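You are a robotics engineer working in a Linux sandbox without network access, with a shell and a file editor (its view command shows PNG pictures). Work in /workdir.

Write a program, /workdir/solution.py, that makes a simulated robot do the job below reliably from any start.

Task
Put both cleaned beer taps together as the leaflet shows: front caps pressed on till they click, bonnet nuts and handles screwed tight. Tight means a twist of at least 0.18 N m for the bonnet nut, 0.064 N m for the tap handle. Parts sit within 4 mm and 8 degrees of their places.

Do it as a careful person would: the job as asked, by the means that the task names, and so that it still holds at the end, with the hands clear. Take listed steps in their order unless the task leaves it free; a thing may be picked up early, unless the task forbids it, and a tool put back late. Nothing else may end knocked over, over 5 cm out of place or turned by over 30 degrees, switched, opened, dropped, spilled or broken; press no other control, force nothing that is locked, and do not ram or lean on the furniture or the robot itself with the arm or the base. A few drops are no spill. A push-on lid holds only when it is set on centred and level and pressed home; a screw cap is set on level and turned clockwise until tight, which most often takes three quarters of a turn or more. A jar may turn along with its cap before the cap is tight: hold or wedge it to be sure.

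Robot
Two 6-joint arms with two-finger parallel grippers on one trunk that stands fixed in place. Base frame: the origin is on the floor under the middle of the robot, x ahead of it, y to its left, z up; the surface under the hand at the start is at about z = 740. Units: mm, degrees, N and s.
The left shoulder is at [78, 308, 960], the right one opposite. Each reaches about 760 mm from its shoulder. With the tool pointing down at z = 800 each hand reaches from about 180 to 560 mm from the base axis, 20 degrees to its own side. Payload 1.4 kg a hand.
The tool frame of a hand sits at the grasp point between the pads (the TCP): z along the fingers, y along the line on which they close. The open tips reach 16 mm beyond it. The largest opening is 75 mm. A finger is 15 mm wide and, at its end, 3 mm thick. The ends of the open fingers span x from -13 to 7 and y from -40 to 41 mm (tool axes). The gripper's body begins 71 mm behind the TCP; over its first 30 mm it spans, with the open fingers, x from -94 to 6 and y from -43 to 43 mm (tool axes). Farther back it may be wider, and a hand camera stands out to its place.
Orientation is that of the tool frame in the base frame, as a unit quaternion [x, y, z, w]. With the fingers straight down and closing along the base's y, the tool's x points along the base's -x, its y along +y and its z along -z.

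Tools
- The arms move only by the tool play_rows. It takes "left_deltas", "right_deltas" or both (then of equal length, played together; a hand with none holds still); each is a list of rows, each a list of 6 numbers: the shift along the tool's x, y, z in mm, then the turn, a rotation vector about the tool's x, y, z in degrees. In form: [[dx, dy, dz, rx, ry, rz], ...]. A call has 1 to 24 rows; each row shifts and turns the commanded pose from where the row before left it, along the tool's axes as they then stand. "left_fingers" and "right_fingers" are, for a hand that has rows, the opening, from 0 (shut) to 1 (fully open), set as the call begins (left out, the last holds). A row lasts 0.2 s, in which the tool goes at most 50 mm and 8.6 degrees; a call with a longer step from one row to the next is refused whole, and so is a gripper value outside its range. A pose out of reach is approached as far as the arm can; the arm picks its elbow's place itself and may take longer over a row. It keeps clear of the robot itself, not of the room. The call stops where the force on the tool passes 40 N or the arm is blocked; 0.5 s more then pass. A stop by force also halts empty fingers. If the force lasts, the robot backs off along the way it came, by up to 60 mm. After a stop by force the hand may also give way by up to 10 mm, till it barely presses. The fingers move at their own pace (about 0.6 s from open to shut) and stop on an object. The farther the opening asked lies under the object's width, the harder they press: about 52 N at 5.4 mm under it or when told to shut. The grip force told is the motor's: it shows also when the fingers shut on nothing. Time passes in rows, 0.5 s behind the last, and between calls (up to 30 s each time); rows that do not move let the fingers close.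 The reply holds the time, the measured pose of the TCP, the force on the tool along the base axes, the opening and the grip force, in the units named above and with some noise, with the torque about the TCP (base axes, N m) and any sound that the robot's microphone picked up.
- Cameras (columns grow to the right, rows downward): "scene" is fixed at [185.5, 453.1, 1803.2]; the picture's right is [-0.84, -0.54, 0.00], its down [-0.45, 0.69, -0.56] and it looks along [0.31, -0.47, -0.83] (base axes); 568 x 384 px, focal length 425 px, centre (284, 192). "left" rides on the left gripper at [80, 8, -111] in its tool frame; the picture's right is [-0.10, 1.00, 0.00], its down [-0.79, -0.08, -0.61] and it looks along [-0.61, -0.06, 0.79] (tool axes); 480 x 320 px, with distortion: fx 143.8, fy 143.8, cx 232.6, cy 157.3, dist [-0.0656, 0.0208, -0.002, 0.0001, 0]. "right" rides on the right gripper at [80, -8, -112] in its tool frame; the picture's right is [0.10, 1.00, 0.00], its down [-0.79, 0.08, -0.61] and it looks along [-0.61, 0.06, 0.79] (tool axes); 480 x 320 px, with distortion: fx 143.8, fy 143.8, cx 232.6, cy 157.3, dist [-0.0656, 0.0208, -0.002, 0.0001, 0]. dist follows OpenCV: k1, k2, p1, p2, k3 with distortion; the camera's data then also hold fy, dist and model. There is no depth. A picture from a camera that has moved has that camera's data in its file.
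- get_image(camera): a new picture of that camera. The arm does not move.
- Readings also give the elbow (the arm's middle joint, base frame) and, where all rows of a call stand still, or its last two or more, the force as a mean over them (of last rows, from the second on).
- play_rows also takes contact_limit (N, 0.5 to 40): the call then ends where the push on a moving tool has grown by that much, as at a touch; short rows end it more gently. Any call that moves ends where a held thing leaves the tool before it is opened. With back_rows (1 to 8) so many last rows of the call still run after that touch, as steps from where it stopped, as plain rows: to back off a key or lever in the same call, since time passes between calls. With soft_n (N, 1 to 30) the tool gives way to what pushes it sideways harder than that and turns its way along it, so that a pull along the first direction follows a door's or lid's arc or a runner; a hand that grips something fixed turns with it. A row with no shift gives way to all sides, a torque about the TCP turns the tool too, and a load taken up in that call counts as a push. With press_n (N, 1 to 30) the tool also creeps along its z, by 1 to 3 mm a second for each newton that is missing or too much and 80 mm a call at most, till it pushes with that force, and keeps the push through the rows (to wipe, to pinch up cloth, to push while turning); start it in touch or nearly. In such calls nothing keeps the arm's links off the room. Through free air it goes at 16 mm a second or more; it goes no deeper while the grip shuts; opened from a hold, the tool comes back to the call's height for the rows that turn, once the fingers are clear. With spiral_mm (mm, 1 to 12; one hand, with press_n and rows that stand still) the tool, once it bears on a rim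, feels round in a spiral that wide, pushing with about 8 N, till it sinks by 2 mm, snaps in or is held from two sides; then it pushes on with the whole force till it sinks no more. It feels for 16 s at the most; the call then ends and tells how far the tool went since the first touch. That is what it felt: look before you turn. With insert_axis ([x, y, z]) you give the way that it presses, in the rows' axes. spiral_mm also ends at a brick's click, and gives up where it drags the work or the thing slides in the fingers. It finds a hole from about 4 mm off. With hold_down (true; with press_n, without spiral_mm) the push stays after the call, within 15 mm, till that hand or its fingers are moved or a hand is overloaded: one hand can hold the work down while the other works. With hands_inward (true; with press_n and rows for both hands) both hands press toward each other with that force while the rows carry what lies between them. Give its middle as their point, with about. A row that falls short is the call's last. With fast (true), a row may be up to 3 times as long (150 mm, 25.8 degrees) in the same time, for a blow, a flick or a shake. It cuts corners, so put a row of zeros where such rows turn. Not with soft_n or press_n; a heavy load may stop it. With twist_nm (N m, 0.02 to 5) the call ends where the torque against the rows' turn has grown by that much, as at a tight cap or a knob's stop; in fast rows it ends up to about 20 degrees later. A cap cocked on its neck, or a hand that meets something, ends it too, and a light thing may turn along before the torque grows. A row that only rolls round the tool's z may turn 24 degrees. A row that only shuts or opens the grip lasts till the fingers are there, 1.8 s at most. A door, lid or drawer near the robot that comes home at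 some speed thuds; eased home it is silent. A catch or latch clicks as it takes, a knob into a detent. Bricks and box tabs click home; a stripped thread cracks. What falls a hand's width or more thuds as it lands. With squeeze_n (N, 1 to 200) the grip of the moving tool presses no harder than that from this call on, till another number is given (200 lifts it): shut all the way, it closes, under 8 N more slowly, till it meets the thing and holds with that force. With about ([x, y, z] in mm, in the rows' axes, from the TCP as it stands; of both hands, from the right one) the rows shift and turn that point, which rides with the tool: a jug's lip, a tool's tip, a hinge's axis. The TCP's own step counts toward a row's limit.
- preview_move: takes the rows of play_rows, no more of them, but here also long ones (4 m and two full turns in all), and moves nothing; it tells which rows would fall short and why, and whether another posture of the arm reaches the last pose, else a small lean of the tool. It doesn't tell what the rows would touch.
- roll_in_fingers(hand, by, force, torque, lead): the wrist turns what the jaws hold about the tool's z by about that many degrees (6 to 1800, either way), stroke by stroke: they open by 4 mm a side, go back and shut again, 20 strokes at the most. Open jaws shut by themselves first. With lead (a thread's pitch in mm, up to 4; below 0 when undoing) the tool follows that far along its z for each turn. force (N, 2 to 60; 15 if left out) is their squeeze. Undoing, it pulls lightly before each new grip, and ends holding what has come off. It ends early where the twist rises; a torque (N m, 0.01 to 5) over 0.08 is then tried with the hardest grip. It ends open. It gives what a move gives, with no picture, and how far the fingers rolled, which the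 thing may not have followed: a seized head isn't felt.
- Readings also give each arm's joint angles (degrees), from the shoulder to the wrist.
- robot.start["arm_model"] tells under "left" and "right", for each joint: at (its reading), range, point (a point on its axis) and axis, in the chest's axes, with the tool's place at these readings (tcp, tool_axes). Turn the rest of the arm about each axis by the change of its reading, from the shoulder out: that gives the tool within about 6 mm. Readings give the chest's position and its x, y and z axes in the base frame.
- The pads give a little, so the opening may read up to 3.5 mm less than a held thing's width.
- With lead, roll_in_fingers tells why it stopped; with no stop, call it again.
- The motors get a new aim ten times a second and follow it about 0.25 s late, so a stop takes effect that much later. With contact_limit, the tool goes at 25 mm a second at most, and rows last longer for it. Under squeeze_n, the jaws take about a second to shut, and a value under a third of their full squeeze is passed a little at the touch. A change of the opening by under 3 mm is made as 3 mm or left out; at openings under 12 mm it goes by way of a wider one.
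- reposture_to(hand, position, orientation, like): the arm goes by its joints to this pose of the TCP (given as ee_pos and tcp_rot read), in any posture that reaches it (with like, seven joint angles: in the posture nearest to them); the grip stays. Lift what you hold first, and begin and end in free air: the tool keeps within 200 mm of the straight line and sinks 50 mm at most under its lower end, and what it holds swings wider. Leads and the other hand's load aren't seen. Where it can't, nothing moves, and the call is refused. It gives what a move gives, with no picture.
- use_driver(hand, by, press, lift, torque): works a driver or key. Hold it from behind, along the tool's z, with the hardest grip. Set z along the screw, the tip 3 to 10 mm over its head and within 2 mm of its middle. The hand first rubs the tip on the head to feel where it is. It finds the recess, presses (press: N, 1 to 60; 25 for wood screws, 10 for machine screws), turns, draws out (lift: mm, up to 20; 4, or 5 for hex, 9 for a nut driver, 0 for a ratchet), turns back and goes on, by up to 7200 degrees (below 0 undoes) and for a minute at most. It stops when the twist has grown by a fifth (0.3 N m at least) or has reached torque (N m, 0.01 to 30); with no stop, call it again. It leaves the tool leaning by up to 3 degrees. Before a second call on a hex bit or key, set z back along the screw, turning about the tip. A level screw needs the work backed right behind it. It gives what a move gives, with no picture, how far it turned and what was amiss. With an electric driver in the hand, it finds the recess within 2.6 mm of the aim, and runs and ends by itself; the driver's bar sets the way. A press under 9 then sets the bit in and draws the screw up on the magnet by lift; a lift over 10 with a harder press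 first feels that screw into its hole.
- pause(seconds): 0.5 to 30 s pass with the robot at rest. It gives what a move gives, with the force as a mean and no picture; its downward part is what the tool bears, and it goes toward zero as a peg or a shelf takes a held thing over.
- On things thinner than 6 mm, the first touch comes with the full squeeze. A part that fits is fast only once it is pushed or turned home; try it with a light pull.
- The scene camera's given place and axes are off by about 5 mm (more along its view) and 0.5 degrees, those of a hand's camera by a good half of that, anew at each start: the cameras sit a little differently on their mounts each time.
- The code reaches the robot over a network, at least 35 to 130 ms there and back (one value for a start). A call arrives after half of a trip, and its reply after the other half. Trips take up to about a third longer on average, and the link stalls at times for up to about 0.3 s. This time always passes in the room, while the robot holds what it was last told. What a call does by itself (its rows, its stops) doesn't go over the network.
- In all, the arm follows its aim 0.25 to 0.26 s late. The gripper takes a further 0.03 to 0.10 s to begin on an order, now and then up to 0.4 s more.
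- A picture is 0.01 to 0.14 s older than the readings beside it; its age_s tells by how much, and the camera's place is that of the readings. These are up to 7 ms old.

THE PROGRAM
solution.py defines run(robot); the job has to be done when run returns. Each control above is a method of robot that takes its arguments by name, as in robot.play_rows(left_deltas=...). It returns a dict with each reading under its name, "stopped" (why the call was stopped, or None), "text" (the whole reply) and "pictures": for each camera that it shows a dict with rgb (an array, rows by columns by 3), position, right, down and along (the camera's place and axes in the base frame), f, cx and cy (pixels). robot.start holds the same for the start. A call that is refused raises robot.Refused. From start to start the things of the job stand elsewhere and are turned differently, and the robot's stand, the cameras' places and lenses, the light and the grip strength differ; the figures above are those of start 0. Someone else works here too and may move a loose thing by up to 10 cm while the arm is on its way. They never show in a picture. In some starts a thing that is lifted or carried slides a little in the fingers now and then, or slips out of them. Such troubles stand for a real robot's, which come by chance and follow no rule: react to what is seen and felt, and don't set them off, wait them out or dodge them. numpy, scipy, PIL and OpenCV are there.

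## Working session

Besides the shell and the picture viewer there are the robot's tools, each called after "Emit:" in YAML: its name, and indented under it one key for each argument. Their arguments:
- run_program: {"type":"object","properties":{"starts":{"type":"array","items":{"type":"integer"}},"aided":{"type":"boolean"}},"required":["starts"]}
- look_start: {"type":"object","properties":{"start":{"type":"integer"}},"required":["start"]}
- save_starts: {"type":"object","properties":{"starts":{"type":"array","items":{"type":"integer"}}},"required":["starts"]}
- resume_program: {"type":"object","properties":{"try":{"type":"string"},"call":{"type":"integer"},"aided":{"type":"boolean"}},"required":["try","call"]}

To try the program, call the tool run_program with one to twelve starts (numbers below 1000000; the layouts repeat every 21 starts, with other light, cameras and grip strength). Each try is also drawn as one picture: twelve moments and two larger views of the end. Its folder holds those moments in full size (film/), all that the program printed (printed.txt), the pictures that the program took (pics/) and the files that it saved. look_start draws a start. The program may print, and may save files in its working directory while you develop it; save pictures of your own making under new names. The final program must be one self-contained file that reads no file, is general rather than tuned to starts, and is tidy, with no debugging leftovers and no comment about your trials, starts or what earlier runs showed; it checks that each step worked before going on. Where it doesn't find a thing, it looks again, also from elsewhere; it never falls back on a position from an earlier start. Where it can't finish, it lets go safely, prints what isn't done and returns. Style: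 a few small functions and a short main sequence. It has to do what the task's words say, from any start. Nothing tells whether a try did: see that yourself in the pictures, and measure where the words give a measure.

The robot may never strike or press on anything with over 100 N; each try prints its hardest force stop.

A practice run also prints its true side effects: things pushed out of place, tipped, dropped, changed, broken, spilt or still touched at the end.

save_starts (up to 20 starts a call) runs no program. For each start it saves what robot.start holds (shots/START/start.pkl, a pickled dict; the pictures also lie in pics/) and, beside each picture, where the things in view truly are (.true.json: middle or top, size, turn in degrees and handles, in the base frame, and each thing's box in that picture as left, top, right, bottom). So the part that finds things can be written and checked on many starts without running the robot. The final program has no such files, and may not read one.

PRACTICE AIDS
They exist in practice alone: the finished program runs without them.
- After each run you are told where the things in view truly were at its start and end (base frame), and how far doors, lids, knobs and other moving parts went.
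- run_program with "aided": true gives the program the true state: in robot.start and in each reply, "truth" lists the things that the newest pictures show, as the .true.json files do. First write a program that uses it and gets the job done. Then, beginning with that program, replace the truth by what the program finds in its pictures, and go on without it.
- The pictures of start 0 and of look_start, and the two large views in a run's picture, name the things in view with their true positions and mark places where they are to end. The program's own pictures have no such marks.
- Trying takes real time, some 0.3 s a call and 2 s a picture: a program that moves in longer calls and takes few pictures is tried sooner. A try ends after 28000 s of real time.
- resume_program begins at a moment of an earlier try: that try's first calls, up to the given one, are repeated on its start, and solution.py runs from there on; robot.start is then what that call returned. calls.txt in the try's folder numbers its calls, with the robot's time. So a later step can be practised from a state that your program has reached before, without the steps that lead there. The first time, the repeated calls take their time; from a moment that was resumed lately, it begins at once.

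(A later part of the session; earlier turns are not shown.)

Emit:
run_program:
  starts: [106,108,109,111,112,113,114,116,117,120,123,124]
  aided: true

```text
start 106: the program ran to its end; ended at 2197 s after 1371 calls; force stops 0; side effects: none; picture: runs/030_start106/film.png
truly, at the start (base frame, mm): valve piston middle [375.0, 410.0, 767.0], turned -90.0 degrees; ball lever middle [445.0, 410.0, 788.0], turned -90.0 degrees; brass collar middle [416.0, 85.0, 746.0], turned 18.0 degrees; beer badge middle [517.0, 310.0, 787.0], turned -90.0 degrees; valve piston middle [375.0, -190.0, 767.0], turned -90.0 degrees; ball lever middle [445.0, -190.0, 788.0], turned -90.0 degrees; ball washer middle [382.0, -304.0, 756.0], turned 84.0 degrees; brass collar middle [488.0, -78.0, 749.0], turned -104.0 degrees; water badge middle [517.0, -290.0, 787.0], turned -90.0 degrees; front cap middle [379.0, 302.0, 763.0], turned -81.0 degrees; bonnet nut middle [471.0, 300.0, 761.0], turned -76.0 degrees; tap handle middle [506.0, 385.0, 761.0], turned -19.0 degrees; front cap middle [358.0, -226.0, 763.0], turned -84.0 degrees; bonnet nut middle [446.0, -259.0, 761.0], turned -142.0 degrees; tap handle middle [517.0, -190.0, 797.0], turned -90.0 degrees
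truly, at the end (base frame, mm): brass collar middle [505.0, 108.0, 886.0], turned 48.0 degrees; beer badge middle [560.0, 162.0, 887.0], turned -90.0 degrees; brass collar middle [505.0, -8.0, 886.0], turned -73.0 degrees; water badge middle [560.0, -62.0, 887.0], turned -91.0 degrees; front cap middle [473.0, 108.0, 840.0], turned -90.0 degrees; bonnet nut middle [505.0, 108.0, 869.0], turned -126.0 degrees; tap handle middle [505.0, 108.0, 940.0], turned 92.0 degrees; front cap middle [473.0, -8.0, 840.0], turned -90.0 degrees; bonnet nut middle [505.0, -8.0, 869.0], turned -133.0 degrees; tap handle middle [505.0, -8.0, 940.0], turned -70.0 degrees
left ball washer: the ball washer is not where it was
left ball washer: the ball washer is not where it was
real 2854 cpu 121

start 108: the program ran to its end; ended at 2092 s after 1118 calls; force stops 0; side effects: none; picture: runs/030_start108/film.png
truly, at the start (base frame, mm): valve piston middle [372.0, 360.0, 767.0], turned -90.0 degrees; ball lever middle [445.0, 360.0, 788.0], turned -90.0 degrees; brass collar middle [621.0, 333.0, 746.0], turned -155.0 degrees; beer badge middle [517.0, 260.0, 787.0], turned -90.0 degrees; valve piston middle [375.0, -240.0, 767.0], turned -90.0 degrees; ball lever middle [445.0, -240.0, 788.0], turned -90.0 degrees; ball washer middle [416.0, -62.0, 746.0], turned -149.0 degrees; brass collar middle [332.0, -279.0, 756.0], turned -93.0 degrees; water badge middle [517.0, -340.0, 787.0], turned -90.0 degrees; front cap middle [420.0, 312.0, 763.0], turned -85.0 degrees; bonnet nut middle [410.0, 243.0, 761.0], turned -88.0 degrees; tap handle middle [499.0, 315.0, 761.0], turned -97.0 degrees; front cap middle [377.0, -326.0, 763.0], turned -60.0 degrees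; bonnet nut middle [465.0, -292.0, 761.0], turned -127.0 degrees; tap handle middle [517.0, -240.0, 797.0], turned -90.0 degrees
truly, at the end (base frame, mm): ball washer middle [539.0, 85.0, 752.0], turned 96.0 degrees; brass collar middle [505.0, 58.0, 886.0], turned 165.0 degrees; beer badge middle [517.0, 260.0, 787.0], turned -90.0 degrees; ball lever middle [506.0, -58.0, 870.0], turned -90.0 degrees; brass collar middle [332.0, -279.0, 756.0], turned -93.0 degrees; water badge middle [517.0, -340.0, 787.0], turned -90.0 degrees; front cap middle [473.0, 58.0, 840.0], turned -90.0 degrees; bonnet nut middle [505.0, 58.0, 869.0], turned -123.0 degrees; tap handle middle [488.0, 317.0, 761.0], turned 178.0 degrees; front cap middle [473.0, -58.0, 840.0], turned -90.0 degrees; bonnet nut middle [465.0, -292.0, 761.0], turned -127.0 degrees; tap handle middle [505.0, 58.0, 940.0], turned -61.0 degrees
left piston: the ball washer is not where it was
left piston: the ball washer is not where it was
left piston: the ball washer is not where it was
left piston: the ball washer is not where it was
left piston: the ball washer is not where it was
left piston: the ball washer is not where it was
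right piston: the piston is not at its stop
right ball washer: no way to take the ball washer
right ball washer: no way to take the ball washer
right ball washer: no way to take the ball washer
right ball washer: no way to take the ball washer
right ball washer: no way to take the ball washer
right ball washer: no way to take the ball washer
right ball washer: no way to take the ball washer
NOT DONE right ball washer
real 2640 cpu 254

start 109: the program ran to its end; ended at 1777 s after 1090 calls; force stops 0; side effects: none; picture: runs/030_start109/film.png
truly, at the start (base frame, mm): valve piston middle [375.0, 410.0, 767.0], turned -90.0 degrees; ball lever middle [445.0, 410.0, 788.0], turned -90.0 degrees; ball washer middle [345.0, 352.0, 756.0], turned -72.0 degrees; brass collar middle [644.0, 78.0, 746.0], turned -4.0 degrees; beer badge middle [517.0, 310.0, 787.0], turned -90.0 degrees; valve piston middle [375.0, -190.0, 767.0], turned -90.0 degrees; ball lever middle [445.0, -190.0, 788.0], turned -90.0 degrees; ball washer middle [571.0, -121.0, 746.0], turned 29.0 degrees; brass collar middle [613.0, -229.0, 746.0], turned 78.0 degrees; water badge middle [517.0, -290.0, 787.0], turned -90.0 degrees; front cap middle [382.0, 350.0, 768.0], turned -90.0 degrees; bonnet nut middle [381.0, 301.0, 761.0], turned -101.0 degrees; tap handle middle [436.0, 333.0, 761.0], turned -91.0 degrees; front cap middle [353.0, -282.0, 760.0], turned 11.0 degrees; bonnet nut middle [476.0, -318.0, 761.0], turned -66.0 degrees; tap handle middle [498.0, -227.0, 761.0], turned 87.0 degrees
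truly, at the end (base frame, mm): brass collar middle [644.0, 78.0, 746.0], turned -4.0 degrees; beer badge middle [517.0, 310.0, 787.0], turned -90.0 degrees; ball lever middle [505.0, -8.0, 870.0], turned -90.0 degrees; brass collar middle [505.0, 108.0, 886.0], turned 117.0 degrees; water badge middle [517.0, -290.0, 787.0], turned -90.0 degrees; front cap middle [473.0, 108.0, 840.0], turned -90.0 degrees; bonnet nut middle [505.0, 108.0, 869.0], turned -142.0 degrees; tap handle middle [505.0, 108.0, 940.0], turned 146.0 degrees; front cap middle [473.0, -8.0, 840.0], turned 90.0 degrees; bonnet nut middle [505.0, -8.0, 869.0], turned -44.0 degrees; tap handle middle [498.0, -227.0, 761.0], turned 87.0 degrees
right brass collar: no way to take the brass collar
right brass collar: no way to take the brass collar
right brass collar: no way to take the brass collar
right brass collar: no way to take the brass collar
right brass collar: no way to take the brass collar
right brass collar: no way to take the brass collar
right brass collar: no way to take the brass collar
NOT DONE right brass collar
real 2378 cpu 111

start 111: the program ran to its end; ended at 3127 s after 2021 calls; force stops 0; side effects: none; picture: runs/030_start111/film.png
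truly, at the start (base frame, mm): valve piston middle [425.0, 360.0, 767.0], turned -90.0 degrees; ball lever middle [495.0, 360.0, 788.0], turned -90.0 degrees; brass collar middle [369.0, 219.0, 746.0], turned 107.0 degrees; beer badge middle [567.0, 260.0, 787.0], turned -90.0 degrees; valve piston middle [425.0, -239.0, 767.0], turned -88.0 degrees; ball lever middle [495.0, -240.0, 788.0], turned -90.0 degrees; ball washer middle [435.0, -106.0, 746.0], turned -39.0 degrees; brass collar middle [620.0, -290.0, 746.0], turned 155.0 degrees; water badge middle [567.0, -340.0, 787.0], turned -90.0 degrees; front cap middle [407.0, 330.0, 764.0], turned -87.0 degrees; bonnet nut middle [480.0, 248.0, 761.0], turned -76.0 degrees; tap handle middle [580.0, 303.0, 761.0], turned 104.0 degrees; front cap middle [427.0, -258.0, 763.0], turned 92.0 degrees; bonnet nut middle [472.0, -355.0, 761.0], turned -119.0 degrees; tap handle middle [567.0, -269.0, 761.0], turned 48.0 degrees
truly, at the end (base frame, mm): brass collar middle [555.0, 58.0, 886.0], turned 76.0 degrees; beer badge middle [610.0, 112.0, 887.0], turned -89.0 degrees; brass collar middle [555.0, -58.0, 886.0], turned 175.0 degrees; water badge middle [610.0, -112.0, 887.0], turned -90.0 degrees; front cap middle [523.0, 58.0, 840.0], turned -90.0 degrees; bonnet nut middle [555.0, 58.0, 869.0], turned -115.0 degrees; tap handle middle [555.0, 57.0, 940.0], turned -45.0 degrees; front cap middle [523.0, -58.0, 840.0], turned -90.0 degrees; bonnet nut middle [555.0, -58.0, 869.0], turned -94.0 degrees; tap handle middle [555.0, -58.0, 940.0], turned -100.0 degrees
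left tap handle: the tap handle does not sit at its place
right piston: the piston does not go on
right bonnet nut: the bonnet nut does not go on
right tap handle: stopped in row 7 (right hand): the held thing left the tool; the commanded pose is now the measured one
real 4261 cpu 166

start 112: the program ran to its end; ended at 2463 s after 1549 calls; force stops 0; side effects: none; picture: runs/030_start112/film.png
truly, at the start (base frame, mm): valve piston middle [425.0, 260.0, 767.0], turned -90.0 degrees; ball lever middle [495.0, 260.0, 788.0], turned -90.0 degrees; brass collar middle [448.0, -26.0, 746.0], turned 169.0 degrees; beer badge middle [567.0, 160.0, 787.0], turned -90.0 degrees; valve piston middle [425.0, -340.0, 767.0], turned -90.0 degrees; ball lever middle [495.0, -340.0, 788.0], turned -90.0 degrees; ball washer middle [325.0, -545.0, 746.0], turned -141.0 degrees; brass collar middle [447.0, -158.0, 746.0], turned -122.0 degrees; water badge middle [567.0, -440.0, 787.0], turned -90.0 degrees; front cap middle [422.0, 154.0, 764.0], turned 66.0 degrees; bonnet nut middle [483.0, 176.0, 761.0], turned 1.0 degrees; tap handle middle [578.0, 250.0, 761.0], turned 113.0 degrees; front cap middle [489.0, -382.0, 763.0], turned -103.0 degrees; bonnet nut middle [478.0, -446.0, 761.0], turned -89.0 degrees; tap handle middle [578.0, -367.0, 761.0], turned -104.0 degrees
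truly, at the end (base frame, mm): brass collar middle [554.0, -42.0, 886.0], turned 150.0 degrees; beer badge middle [610.0, 11.0, 887.0], turned -90.0 degrees; brass collar middle [556.0, -159.0, 886.0], turned -117.0 degrees; water badge middle [610.0, -212.0, 887.0], turned -87.0 degrees; front cap middle [523.0, -42.0, 840.0], turned 90.0 degrees; bonnet nut middle [555.0, -42.0, 869.0], turned -39.0 degrees; tap handle middle [555.0, -42.0, 940.0], turned -136.0 degrees; front cap middle [523.0, -158.0, 840.0], turned -90.0 degrees; bonnet nut middle [555.0, -158.0, 869.0], turned -69.0 degrees; tap handle middle [555.0, -158.0, 940.0], turned 116.0 degrees
left piston: the piston does not go on
right piston: the piston is not at its stop
real 3216 cpu 95

start 113: the program ran to its end; ended at 2192 s after 1372 calls; force stops 0; side effects: none; picture: runs/030_start113/film.png
truly, at the start (base frame, mm): valve piston middle [375.0, 360.0, 767.0], turned -90.0 degrees; ball lever middle [445.0, 360.0, 788.0], turned -90.0 degrees; brass collar middle [424.0, 440.0, 746.0], turned 24.0 degrees; beer badge middle [517.0, 260.0, 787.0], turned -90.0 degrees; valve piston middle [375.0, -239.0, 767.0], turned -87.0 degrees; ball lever middle [445.0, -240.0, 788.0], turned -90.0 degrees; ball washer middle [431.0, -41.0, 746.0], turned -65.0 degrees; brass collar middle [604.0, -282.0, 746.0], turned 122.0 degrees; water badge middle [517.0, -340.0, 787.0], turned -90.0 degrees; front cap middle [451.0, 239.0, 763.0], turned -120.0 degrees; bonnet nut middle [438.0, 290.0, 761.0], turned -92.0 degrees; tap handle middle [486.0, 336.0, 761.0], turned -93.0 degrees; front cap middle [411.0, -256.0, 763.0], turned 76.0 degrees; bonnet nut middle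 [423.0, -349.0, 761.0], turned -79.0 degrees; tap handle middle [507.0, -274.0, 761.0], turned 33.0 degrees
truly, at the end (base frame, mm): brass collar middle [505.0, 58.0, 886.0], turned -38.0 degrees; beer badge middle [560.0, 112.0, 887.0], turned -90.0 degrees; brass collar middle [505.0, -58.0, 886.0], turned 141.0 degrees; water badge middle [558.0, -112.0, 888.0], turned -90.0 degrees; front cap middle [473.0, 58.0, 840.0], turned -90.0 degrees; bonnet nut middle [505.0, 58.0, 869.0], turned -143.0 degrees; tap handle middle [505.0, 58.0, 940.0], turned 145.0 degrees; front cap middle [473.0, -58.0, 840.0], turned -90.0 degrees; bonnet nut middle [505.0, -58.0, 869.0], turned -60.0 degrees; tap handle middle [505.0, -57.0, 940.0], turned 134.0 degrees
left front cap: the fingers missed the part
real 2875 cpu 112

start 114: the program ran to its end; ended at 1999 s after 1218 calls; force stops 0; side effects: none; picture: runs/030_start114/film.png
truly, at the start (base frame, mm): valve piston middle [375.0, 260.0, 767.0], turned -90.0 degrees; ball lever middle [445.0, 260.0, 788.0], turned -90.0 degrees; ball washer middle [459.0, -42.0, 746.0], turned 1.0 degrees; brass collar middle [443.0, -6.0, 746.0], turned -164.0 degrees; beer badge middle [517.0, 160.0, 787.0], turned -90.0 degrees; valve piston middle [375.0, -340.0, 767.0], turned -90.0 degrees; ball lever middle [445.0, -340.0, 788.0], turned -90.0 degrees; ball washer middle [552.0, -292.0, 748.0], turned -179.0 degrees; brass collar middle [589.0, -390.0, 746.0], turned 140.0 degrees; water badge middle [517.0, -440.0, 787.0], turned -90.0 degrees; front cap middle [426.0, 203.0, 763.0], turned -102.0 degrees; bonnet nut middle [421.0, 148.0, 761.0], turned 11.0 degrees; tap handle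 middle [537.0, 234.0, 761.0], turned 69.0 degrees; front cap middle [366.0, -441.0, 763.0], turned -88.0 degrees; bonnet nut middle [442.0, -420.0, 761.0], turned -72.0 degrees; tap handle middle [517.0, -340.0, 797.0], turned -90.0 degrees
truly, at the end (base frame, mm): valve piston middle [345.0, -239.0, 745.0], turned -128.0 degrees; ball washer middle [459.0, -42.0, 746.0], turned 1.0 degrees; brass collar middle [505.0, -42.0, 886.0], turned -164.0 degrees; beer badge middle [517.0, 160.0, 787.0], turned -90.0 degrees; ball lever middle [445.0, -340.0, 788.0], turned -90.0 degrees; brass collar middle [589.0, -390.0, 746.0], turned 140.0 degrees; water badge middle [517.0, -440.0, 787.0], turned -90.0 degrees; front cap middle [473.0, -42.0, 840.0], turned -90.0 degrees; bonnet nut middle [505.0, -42.0, 869.0], turned -28.0 degrees; tap handle middle [505.0, -42.0, 940.0], turned 94.0 degrees; front cap middle [366.0, -441.0, 763.0], turned -88.0 degrees; bonnet nut middle [442.0, -420.0, 761.0], turned -72.0 degrees; tap handle middle [517.0, -340.0, 797.0], turned -90.0 degrees
left piston: the piston does not go on
left piston: the piston does not go on
left piston: the piston is not where it was
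left piston: the piston does not go on
left piston: no way to take the piston
right piston: no way to take the piston
right piston: no way to take the piston
right piston: no way to take the piston
right piston: no way to take the piston
right piston: no way to take the piston
right piston: no way to take the piston
right piston: no way to take the piston
NOT DONE right piston
real 2597 cpu 132

start 116: the program ran to its end; ended at 2199 s after 1358 calls; force stops 0; side effects: none; picture: runs/030_start116/film.png
truly, at the start (base frame, mm): valve piston middle [375.0, 310.0, 767.0], turned -90.0 degrees; ball lever middle [445.0, 310.0, 788.0], turned -90.0 degrees; brass collar middle [399.0, 31.0, 746.0], turned 15.0 degrees; beer badge middle [517.0, 210.0, 787.0], turned -90.0 degrees; valve piston middle [375.0, -290.0, 767.0], turned -90.0 degrees; ball lever middle [445.0, -290.0, 788.0], turned -90.0 degrees; ball washer middle [415.0, -474.0, 746.0], turned 71.0 degrees; brass collar middle [284.0, -322.0, 746.0], turned 44.0 degrees; water badge middle [517.0, -390.0, 787.0], turned -90.0 degrees; front cap middle [378.0, 197.0, 763.0], turned -112.0 degrees; bonnet nut middle [451.0, 209.0, 761.0], turned 86.0 degrees; tap handle middle [528.0, 281.0, 761.0], turned -105.0 degrees; front cap middle [378.0, -374.0, 763.0], turned -108.0 degrees; bonnet nut middle [445.0, -377.0, 761.0], turned 88.0 degrees; tap handle middle [500.0, -272.0, 761.0], turned 126.0 degrees
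truly, at the end (base frame, mm): brass collar middle [504.0, 8.0, 886.0], turned 5.0 degrees; beer badge middle [558.0, 62.0, 888.0], turned -90.0 degrees; brass collar middle [506.0, -108.0, 886.0], turned 73.0 degrees; water badge middle [560.0, -162.0, 887.0], turned -90.0 degrees; front cap middle [473.0, 8.0, 840.0], turned -90.0 degrees; bonnet nut middle [505.0, 8.0, 869.0], turned 47.0 degrees; tap handle middle [504.0, 8.0, 940.0], turned 66.0 degrees; front cap middle [473.0, -108.0, 840.0], turned -90.0 degrees; bonnet nut middle [505.0, -108.0, 869.0], turned 101.0 degrees; tap handle middle [506.0, -108.0, 940.0], turned 143.0 degrees
left piston: the piston is not at its stop
right brass collar: the brass collar is not where it was
right brass collar: the brass collar is not where it was
real 2822 cpu 98

start 117: the program ran to its end; ended at 2227 s after 1400 calls; force stops 0; side effects: none; picture: runs/030_start117/film.png
truly, at the start (base frame, mm): valve piston middle [375.0, 310.0, 767.0], turned -90.0 degrees; ball lever middle [445.0, 310.0, 788.0], turned -90.0 degrees; ball washer middle [619.0, 304.0, 746.0], turned -74.0 degrees; brass collar middle [674.0, 248.0, 746.0], turned 92.0 degrees; beer badge middle [517.0, 210.0, 787.0], turned -90.0 degrees; valve piston middle [375.0, -290.0, 767.0], turned -90.0 degrees; ball lever middle [445.0, -290.0, 788.0], turned -90.0 degrees; ball washer middle [429.0, -174.0, 746.0], turned 48.0 degrees; brass collar middle [279.0, -182.0, 746.0], turned 164.0 degrees; water badge middle [517.0, -390.0, 787.0], turned -90.0 degrees; front cap middle [387.0, 219.0, 763.0], turned -80.0 degrees; bonnet nut middle [453.0, 224.0, 761.0], turned -76.0 degrees; tap handle middle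 [502.0, 319.0, 761.0], turned -126.0 degrees; front cap middle [484.0, -339.0, 763.0], turned -102.0 degrees; bonnet nut middle [436.0, -399.0, 761.0], turned -60.0 degrees; tap handle middle [517.0, -290.0, 797.0], turned -90.0 degrees
truly, at the end (base frame, mm): brass collar middle [505.0, 9.0, 886.0], turned 63.0 degrees; beer badge middle [558.0, 62.0, 888.0], turned -90.0 degrees; brass collar middle [504.0, -108.0, 886.0], turned -159.0 degrees; water badge middle [560.0, -162.0, 887.0], turned -90.0 degrees; front cap middle [473.0, 8.0, 840.0], turned -90.0 degrees; bonnet nut middle [505.0, 8.0, 869.0], turned -125.0 degrees; tap handle middle [505.0, 8.0, 940.0], turned 150.0 degrees; front cap middle [473.0, -108.0, 840.0], turned -90.0 degrees; bonnet nut middle [505.0, -108.0, 869.0], turned -38.0 degrees; tap handle middle [505.0, -108.0, 940.0], turned -67.0 degrees
left ball washer: the ball washer is not where it was
real 2981 cpu 102

start 120: the program ran to its end; ended at 2169 s after 1416 calls; force stops 0; side effects: none; picture: runs/030_start120/film.png
truly, at the start (base frame, mm): valve piston middle [425.0, 360.0, 767.0], turned -90.0 degrees; ball lever middle [495.0, 360.0, 788.0], turned -90.0 degrees; ball washer middle [501.0, -148.0, 746.0], turned 135.0 degrees; brass collar middle [426.0, 104.0, 746.0], turned 3.0 degrees; beer badge middle [567.0, 260.0, 787.0], turned -90.0 degrees; valve piston middle [425.0, -240.0, 767.0], turned -90.0 degrees; ball lever middle [495.0, -240.0, 788.0], turned -90.0 degrees; ball washer middle [316.0, -311.0, 746.0], turned 164.0 degrees; brass collar middle [618.0, -391.0, 751.0], turned 127.0 degrees; water badge middle [567.0, -340.0, 787.0], turned -90.0 degrees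; front cap middle [482.0, 313.0, 763.0], turned -80.0 degrees; bonnet nut middle [504.0, 248.0, 761.0], turned -93.0 degrees; tap handle middle [590.0, 334.0, 761.0], turned -65.0 degrees; front cap middle [413.0, -333.0, 763.0], turned -75.0 degrees; bonnet nut middle [482.0, -320.0, 761.0], turned -116.0 degrees; tap handle middle [562.0, -278.0, 761.0], turned -62.0 degrees
truly, at the end (base frame, mm): brass collar middle [555.0, 58.0, 886.0], turned 3.0 degrees; beer badge middle [610.0, 112.0, 887.0], turned -90.0 degrees; brass collar middle [556.0, -58.0, 886.0], turned 169.0 degrees; water badge middle [610.0, -112.0, 887.0], turned -90.0 degrees; front cap middle [523.0, 58.0, 840.0], turned -90.0 degrees; bonnet nut middle [555.0, 58.0, 869.0], turned -120.0 degrees; tap handle middle [554.0, 58.0, 940.0], turned 79.0 degrees; front cap middle [523.0, -58.0, 840.0], turned -90.0 degrees; bonnet nut middle [555.0, -58.0, 869.0], turned -103.0 degrees; tap handle middle [555.0, -58.0, 940.0], turned 138.0 degrees
right brass collar: stopped in row 22 (right hand): the held thing left the tool; the commanded pose is now the measured one
real 2813 cpu 91

start 123: the program ran to its end; ended at 2257 s after 1385 calls; force stops 0; side effects: none; picture: runs/030_start123/film.png
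truly, at the start (base frame, mm): valve piston middle [375.0, 410.0, 767.0], turned -91.0 degrees; ball lever middle [445.0, 410.0, 788.0], turned -90.0 degrees; ball washer middle [288.0, 302.0, 746.0], turned 132.0 degrees; beer badge middle [517.0, 310.0, 787.0], turned -90.0 degrees; valve piston middle [375.0, -190.0, 767.0], turned -90.0 degrees; ball lever middle [445.0, -190.0, 788.0], turned -90.0 degrees; ball washer middle [312.0, 115.0, 746.0], turned 176.0 degrees; brass collar middle [424.0, -55.0, 746.0], turned -2.0 degrees; water badge middle [517.0, -290.0, 787.0], turned -90.0 degrees; front cap middle [358.0, 380.0, 760.0], turned -164.0 degrees; bonnet nut middle [455.0, 347.0, 761.0], turned 141.0 degrees; tap handle middle [517.0, 410.0, 797.0], turned -90.0 degrees; front cap middle [376.0, -283.0, 763.0], turned -75.0 degrees; bonnet nut middle [465.0, -248.0, 761.0], turned -32.0 degrees; tap handle middle [517.0, -190.0, 797.0], turned -90.0 degrees
truly, at the end (base frame, mm): brass collar middle [504.0, 107.0, 886.0], turned -179.0 degrees; beer badge middle [560.0, 162.0, 887.0], turned -90.0 degrees; brass collar middle [505.0, -8.0, 886.0], turned -8.0 degrees; water badge middle [560.0, -62.0, 887.0], turned -90.0 degrees; front cap middle [473.0, 108.0, 840.0], turned 90.0 degrees; bonnet nut middle [505.0, 108.0, 869.0], turned 93.0 degrees; tap handle middle [504.0, 107.0, 940.0], turned -121.0 degrees; front cap middle [473.0, -8.0, 840.0], turned -90.0 degrees; bonnet nut middle [505.0, -8.0, 869.0], turned -31.0 degrees; tap handle middle [505.0, -8.0, 940.0], turned -71.0 degrees
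right ball washer: the ball washer does not go on
real 2959 cpu 88

start 124: the program ran to its end; ended at 2250 s after 1392 calls; force stops 0; side effects: none; picture: runs/030_start124/film.png
truly, at the start (base frame, mm): valve piston middle [375.0, 359.0, 767.0], turned -69.0 degrees; ball lever middle [445.0, 360.0, 788.0], turned -90.0 degrees; ball washer middle [307.0, 52.0, 746.0], turned 107.0 degrees; brass collar middle [427.0, 147.0, 746.0], turned -158.0 degrees; beer badge middle [517.0, 260.0, 787.0], turned -90.0 degrees; valve piston middle [375.0, -240.0, 767.0], turned -90.0 degrees; ball lever middle [445.0, -240.0, 788.0], turned -90.0 degrees; ball washer middle [477.0, 12.0, 748.0], turned -90.0 degrees; brass collar middle [317.0, -113.0, 746.0], turned -104.0 degrees; water badge middle [517.0, -340.0, 787.0], turned -90.0 degrees; front cap middle [393.0, 249.0, 763.0], turned -91.0 degrees; bonnet nut middle [455.0, 288.0, 761.0], turned -116.0 degrees; tap handle middle [517.0, 360.0, 797.0], turned -90.0 degrees; front cap middle [393.0, -299.0, 768.0], turned -83.0 degrees; bonnet nut middle [442.0, -349.0, 761.0], turned -91.0 degrees; tap handle middle [539.0, -271.0, 761.0], turned -109.0 degrees
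truly, at the end (base frame, mm): brass collar middle [504.0, 58.0, 886.0], turned -168.0 degrees; beer badge middle [558.0, 112.0, 888.0], turned -90.0 degrees; brass collar middle [505.0, -59.0, 886.0], turned -84.0 degrees; water badge middle [558.0, -112.0, 888.0], turned -90.0 degrees; front cap middle [473.0, 58.0, 840.0], turned -90.0 degrees; bonnet nut middle [505.0, 58.0, 869.0], turned -164.0 degrees; tap handle middle [505.0, 58.0, 940.0], turned -130.0 degrees; front cap middle [473.0, -58.0, 839.0], turned -90.0 degrees; bonnet nut middle [505.0, -58.0, 869.0], turned -67.0 degrees; tap handle middle [505.0, -59.0, 940.0], turned -171.0 degrees
right bonnet nut: stopped in row 7 (right hand): the held thing left the tool; the commanded pose is now the measured one
real 2969 cpu 114
```

View /workdir/runs/030_start117/film.png

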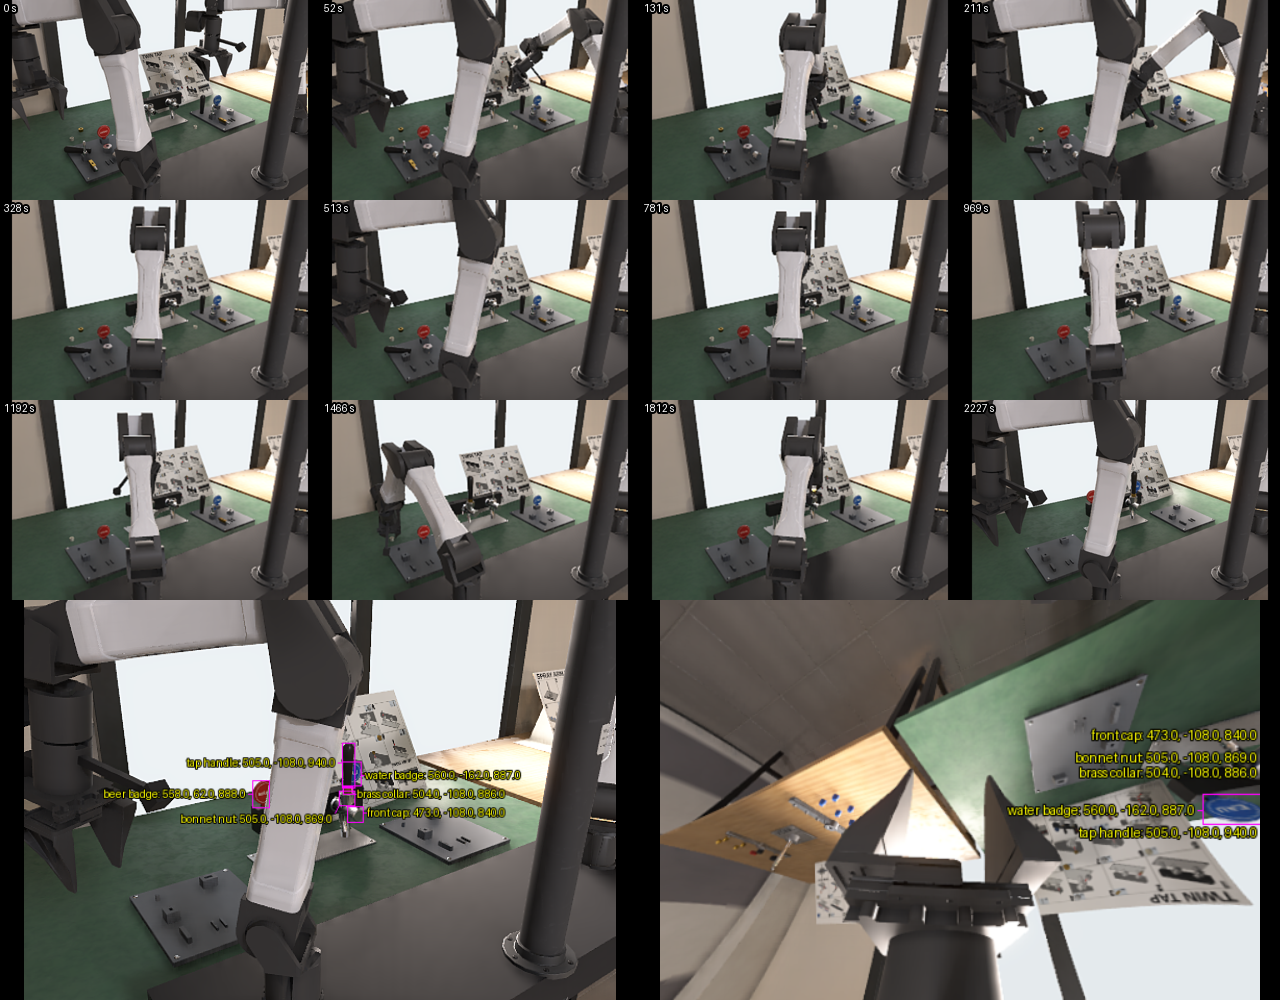

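```bash
cd /workdir
cat > t62.py <<'EOF'
"""tries per insertion"""
import sys,re,glob,collections
rows=collections.defaultdict(list)
for f in sorted(glob.glob(f'runs/{sys.argv[1]}_*/dev.txt')):
    s=f.split('start')[1].split('/')[0];cur=None;n=0
    for l in open(f):
        m=re.search(r'#(\d+) (\w+) (.*)',l)
        if m: cur=m[3].split()[-1];n=0
        if '  aim' in l: n+=1
        if re.search(r's   (in|NOT IN) ',l): rows[cur].append(f'{n}' + ('X' if 'NOT' in l else '')+(f'({s})' if n>2 else ''));n=0
for k,v in rows.items(): print(k,' '.join(v))
EOF
python3 t62.py 030; grep -c OFF runs/030*/dev.txt | cut -d/ -f2- | tr '\n' ' '; grep -c SLID runs/030*/dev.txt | cut -d/ -f2- | tr '\n' ' '; sed -n 1,45p runs/030_start114/dev.txt | cut -c1-200
```

```text
piston 2 2 2 1 2 4(109) 5(111) 7X(111) 1 7X(112) 1 2 2 4(113) 7X(114) 7X(114) 7X(114) 1 1 1 3(117) 1 5(120) 2 2 3(123) 2 1
cap 2 1 1 2 2 2 1 2 1 2 1 1 1 2 2 1 1 1 1 1 1 2 1
lever 1 1 1 1 1 1 1 1 1 1 1 1 1 1 1 1 1 1 1 1 1 1 1
washer 1 1 1 1 1 7(111) 1 1 1 1 1 1 1 1 1 1 1 1 1 7X(123) 1 1 1
nut 1 1 1 1 2 1 7X(111) 1 2 1 1 1 1 1 1 5(117) 1 1 1 1 1 2 1
collar 1 1 1 1 1 1 2 1 1 1 1 1 1 1 1 1 1 1 1 1 1
handle 1 1 1 1 1 1 1 1 1 1 1 1 1 1 1 1 1 1 1 1 1 1
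badge 1 1 1 1 1 1 1 1 1 1 1 1 1 1 1 1 1 1
030_start106/dev.txt:3 030_start108/dev.txt:0 030_start109/dev.txt:1 030_start111/dev.txt:60 030_start112/dev.txt:6 030_start113/dev.txt:0 030_start114/dev.txt:2 030_start116/dev.txt:3 030_start117/dev.txt:3 030_start120/dev.txt:1 030_start123/dev.txt:27 030_start124/dev.txt:7 030_start106/dev.txt:0 030_start108/dev.txt:0 030_start109/dev.txt:0 030_start111/dev.txt:0 030_start112/dev.txt:1 030_start113/dev.txt:0 030_start114/dev.txt:0 030_start116/dev.txt:0 030_start117/dev.txt:0 030_start120/dev.txt:0 030_start123/dev.txt:0 030_start124/dev.txt:0 34 53s survey badge[12 -340 48]0.70 handle[12 -240 58]0.65 badge[12 260 48]0.64 piston[-130 -239 27]0.58 piston[-131 360 29]0.63 lever[-61 -240 47]0.51 lever[-61 360 48]0.44 nut[-84 248 22]0.60 nut[-6
34 53s cramped ball washer[48 -193 8]
34 53s   inspect ball washer sure [47.7 -192.5 7.9] [-0.02 -1.00 0.01] 0.58 T[47 -192 8]y-179t90
49 98s   grasp 11.2 [46.8 -191.6 19.8]
51 100s   picked [46.9 -193.8 8.4] T[46 -193 40]y174t93 Gerr [-1.2 -0.1 -0.7 0.3 0.5 0.1]
59 116s   put down y45p41r0 [-205 60 8] [0.7 -0.7 0.0]
59 116s #0 put_on left piston
59 116s   plan 4.9 left w11 y-9p39r-7
73 138s   grasp 10.1 [-141.7 360.5 28.4]
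76 140s   picked [-131.3 359.8 28.3] T[-127 359 59]y-90t5 Gerr [-0.3 -0.0 0.6 0.1 -0.3 0.1]
85 151s   aim [-0.6 -0.2 0.2 -0.3 -0.2 -0.3] 0.47 [-58.7 57.9 98.3] T[-59 57 98]y-90t10 y-0p50r-0
87 160s    out from [-54.2 59.0 97.8]
96 169s   aim [-1.3 0.3 -0.9 0.0 0.3 -0.4] 0.45 [-59.5 58.5 99.0] T[-59 58 99]y-90t10 y-0p49r-0
98 178s    out from [-53.7 58.0 98.6]
112 192s   aim [-1.1 -0.4 -0.3 0.2 -0.8 0.1] 0.54 [-59.2 57.6 96.0] T[-59 57 96]y-90t11 y0p50r0
114 201s    out from [-54.4 58.7 98.0]
126 214s   aim [-1.5 0.3 -0.1 0.9 0.3 -0.4] 0.51 [-59.6 57.5 98.2] T[-59 56 98]y-90t10 y1p49r1
128 222s    out from [-54.5 57.1 99.1]
137 232s   aim [-0.4 0.4 -0.3 -0.0 0.7 -0.3] 0.54 [-58.6 59.5 98.2] T[-58 59 98]y-90t10 y-0p49r-0
139 240s    out from [-54.3 58.0 98.5]
172 277s   aim [-2.6 0.5 -2.1 0.1 0.7 -0.2] 0.50 [-60.7 58.5 99.4] T[-60 58 99]y-90t10 y0p49r0
175 286s    out from [-53.8 58.2 98.1]
183 295s   aim [-0.7 0.6 0.2 0.2 -0.3 0.0] 0.56 [-58.8 58.6 95.3] T[-58 58 95]y-90t11 y0p50r0
185 303s   NOT IN [-22.6 0.7 -1.9]
185 303s    out from [-53.6 58.7 98.6]
194 317s   put down y-45p39r-0 [-160 -60 6] [-0.7 0.7 0.0]
194 317s TROUBLE the piston does not go on 0.42 [0.4 0.2 0.4]
205 338s   inspect piston sure [-158.9 -62.1 6.7] [-0.72 0.70 -0.01] 0.58 T[-160 -61 5]y-134t0
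205 338s   plan 6.1 left w11 y-42p41r2
218 359s   grasp 9.7 [-166.7 -53.7 12.2]
220 361s   picked [-158.9 -61.0 6.4] T[-161 -60 34]y-136t1 Gerr [-0.1 0.2 1.2 -1.1 -0.1 0.0]
225 367s   aim [-1.3 -0.0 0.5 0.7 -0.5 -1.0] 0.40 [-59.4 58.4 98.5] T[-61 57 98]y-91t10 y-1p50r-0
227 376s    out from [-52.6 58.0 98.9]
238 388s   aim [-1.0 0.3 -0.3 0.1 0.0 0.2] 0.41 [-59.1 58.2 99.4] T[-60 57 99]y-90t10 y-1p50r-1
240 397s    out from [-52.6 58.1 98.7]
249 406s   aim [-1.3 -0.3 -0.4 0.4 -0.1 -0.4] 0.44 [-59.4 57.8 96.2] T[-60 57 96]y-91t10 y-1p50r-0
251 415s    out from [-52.9 58.3 98.5]
259 423s   aim [-1.0 -0.3 -0.3 0.4 -0.2 -0.8] 0.40 [-59.1 57.0 97.8] T[-60 56 98]y-91t10 y-1p50r-0
261 432s    out from [-53.3 57.7 98.9]
272 444s   aim [0.4 -0.3 -0.0 0.2 -0.3 0.2] 0.39 [-57.7 58.5 98.0] T[-58 58 98]y-90t10 y-1p50r-1
274 452s    out from [-52.5 58.2 99.2]
306 487s   aim [-2.1 0.1 -1.6 -0.3 0.5 -0.7] 0.42 [-60.3 58.5 99.8] T[-61 58 100]y-91t10 y-2p50r-1
309 496s    out from [-52.6 58.3 99.0]
323 511s   aim [-0.2 0.5 0.1 -0.2 -0.9 0.1] 0.48 [-58.3 58.3 94.9] T[-59 58 95]y-90t11 y-1p51r-1
325 520s   NOT IN [-21.6 0.6 -1.9]
```

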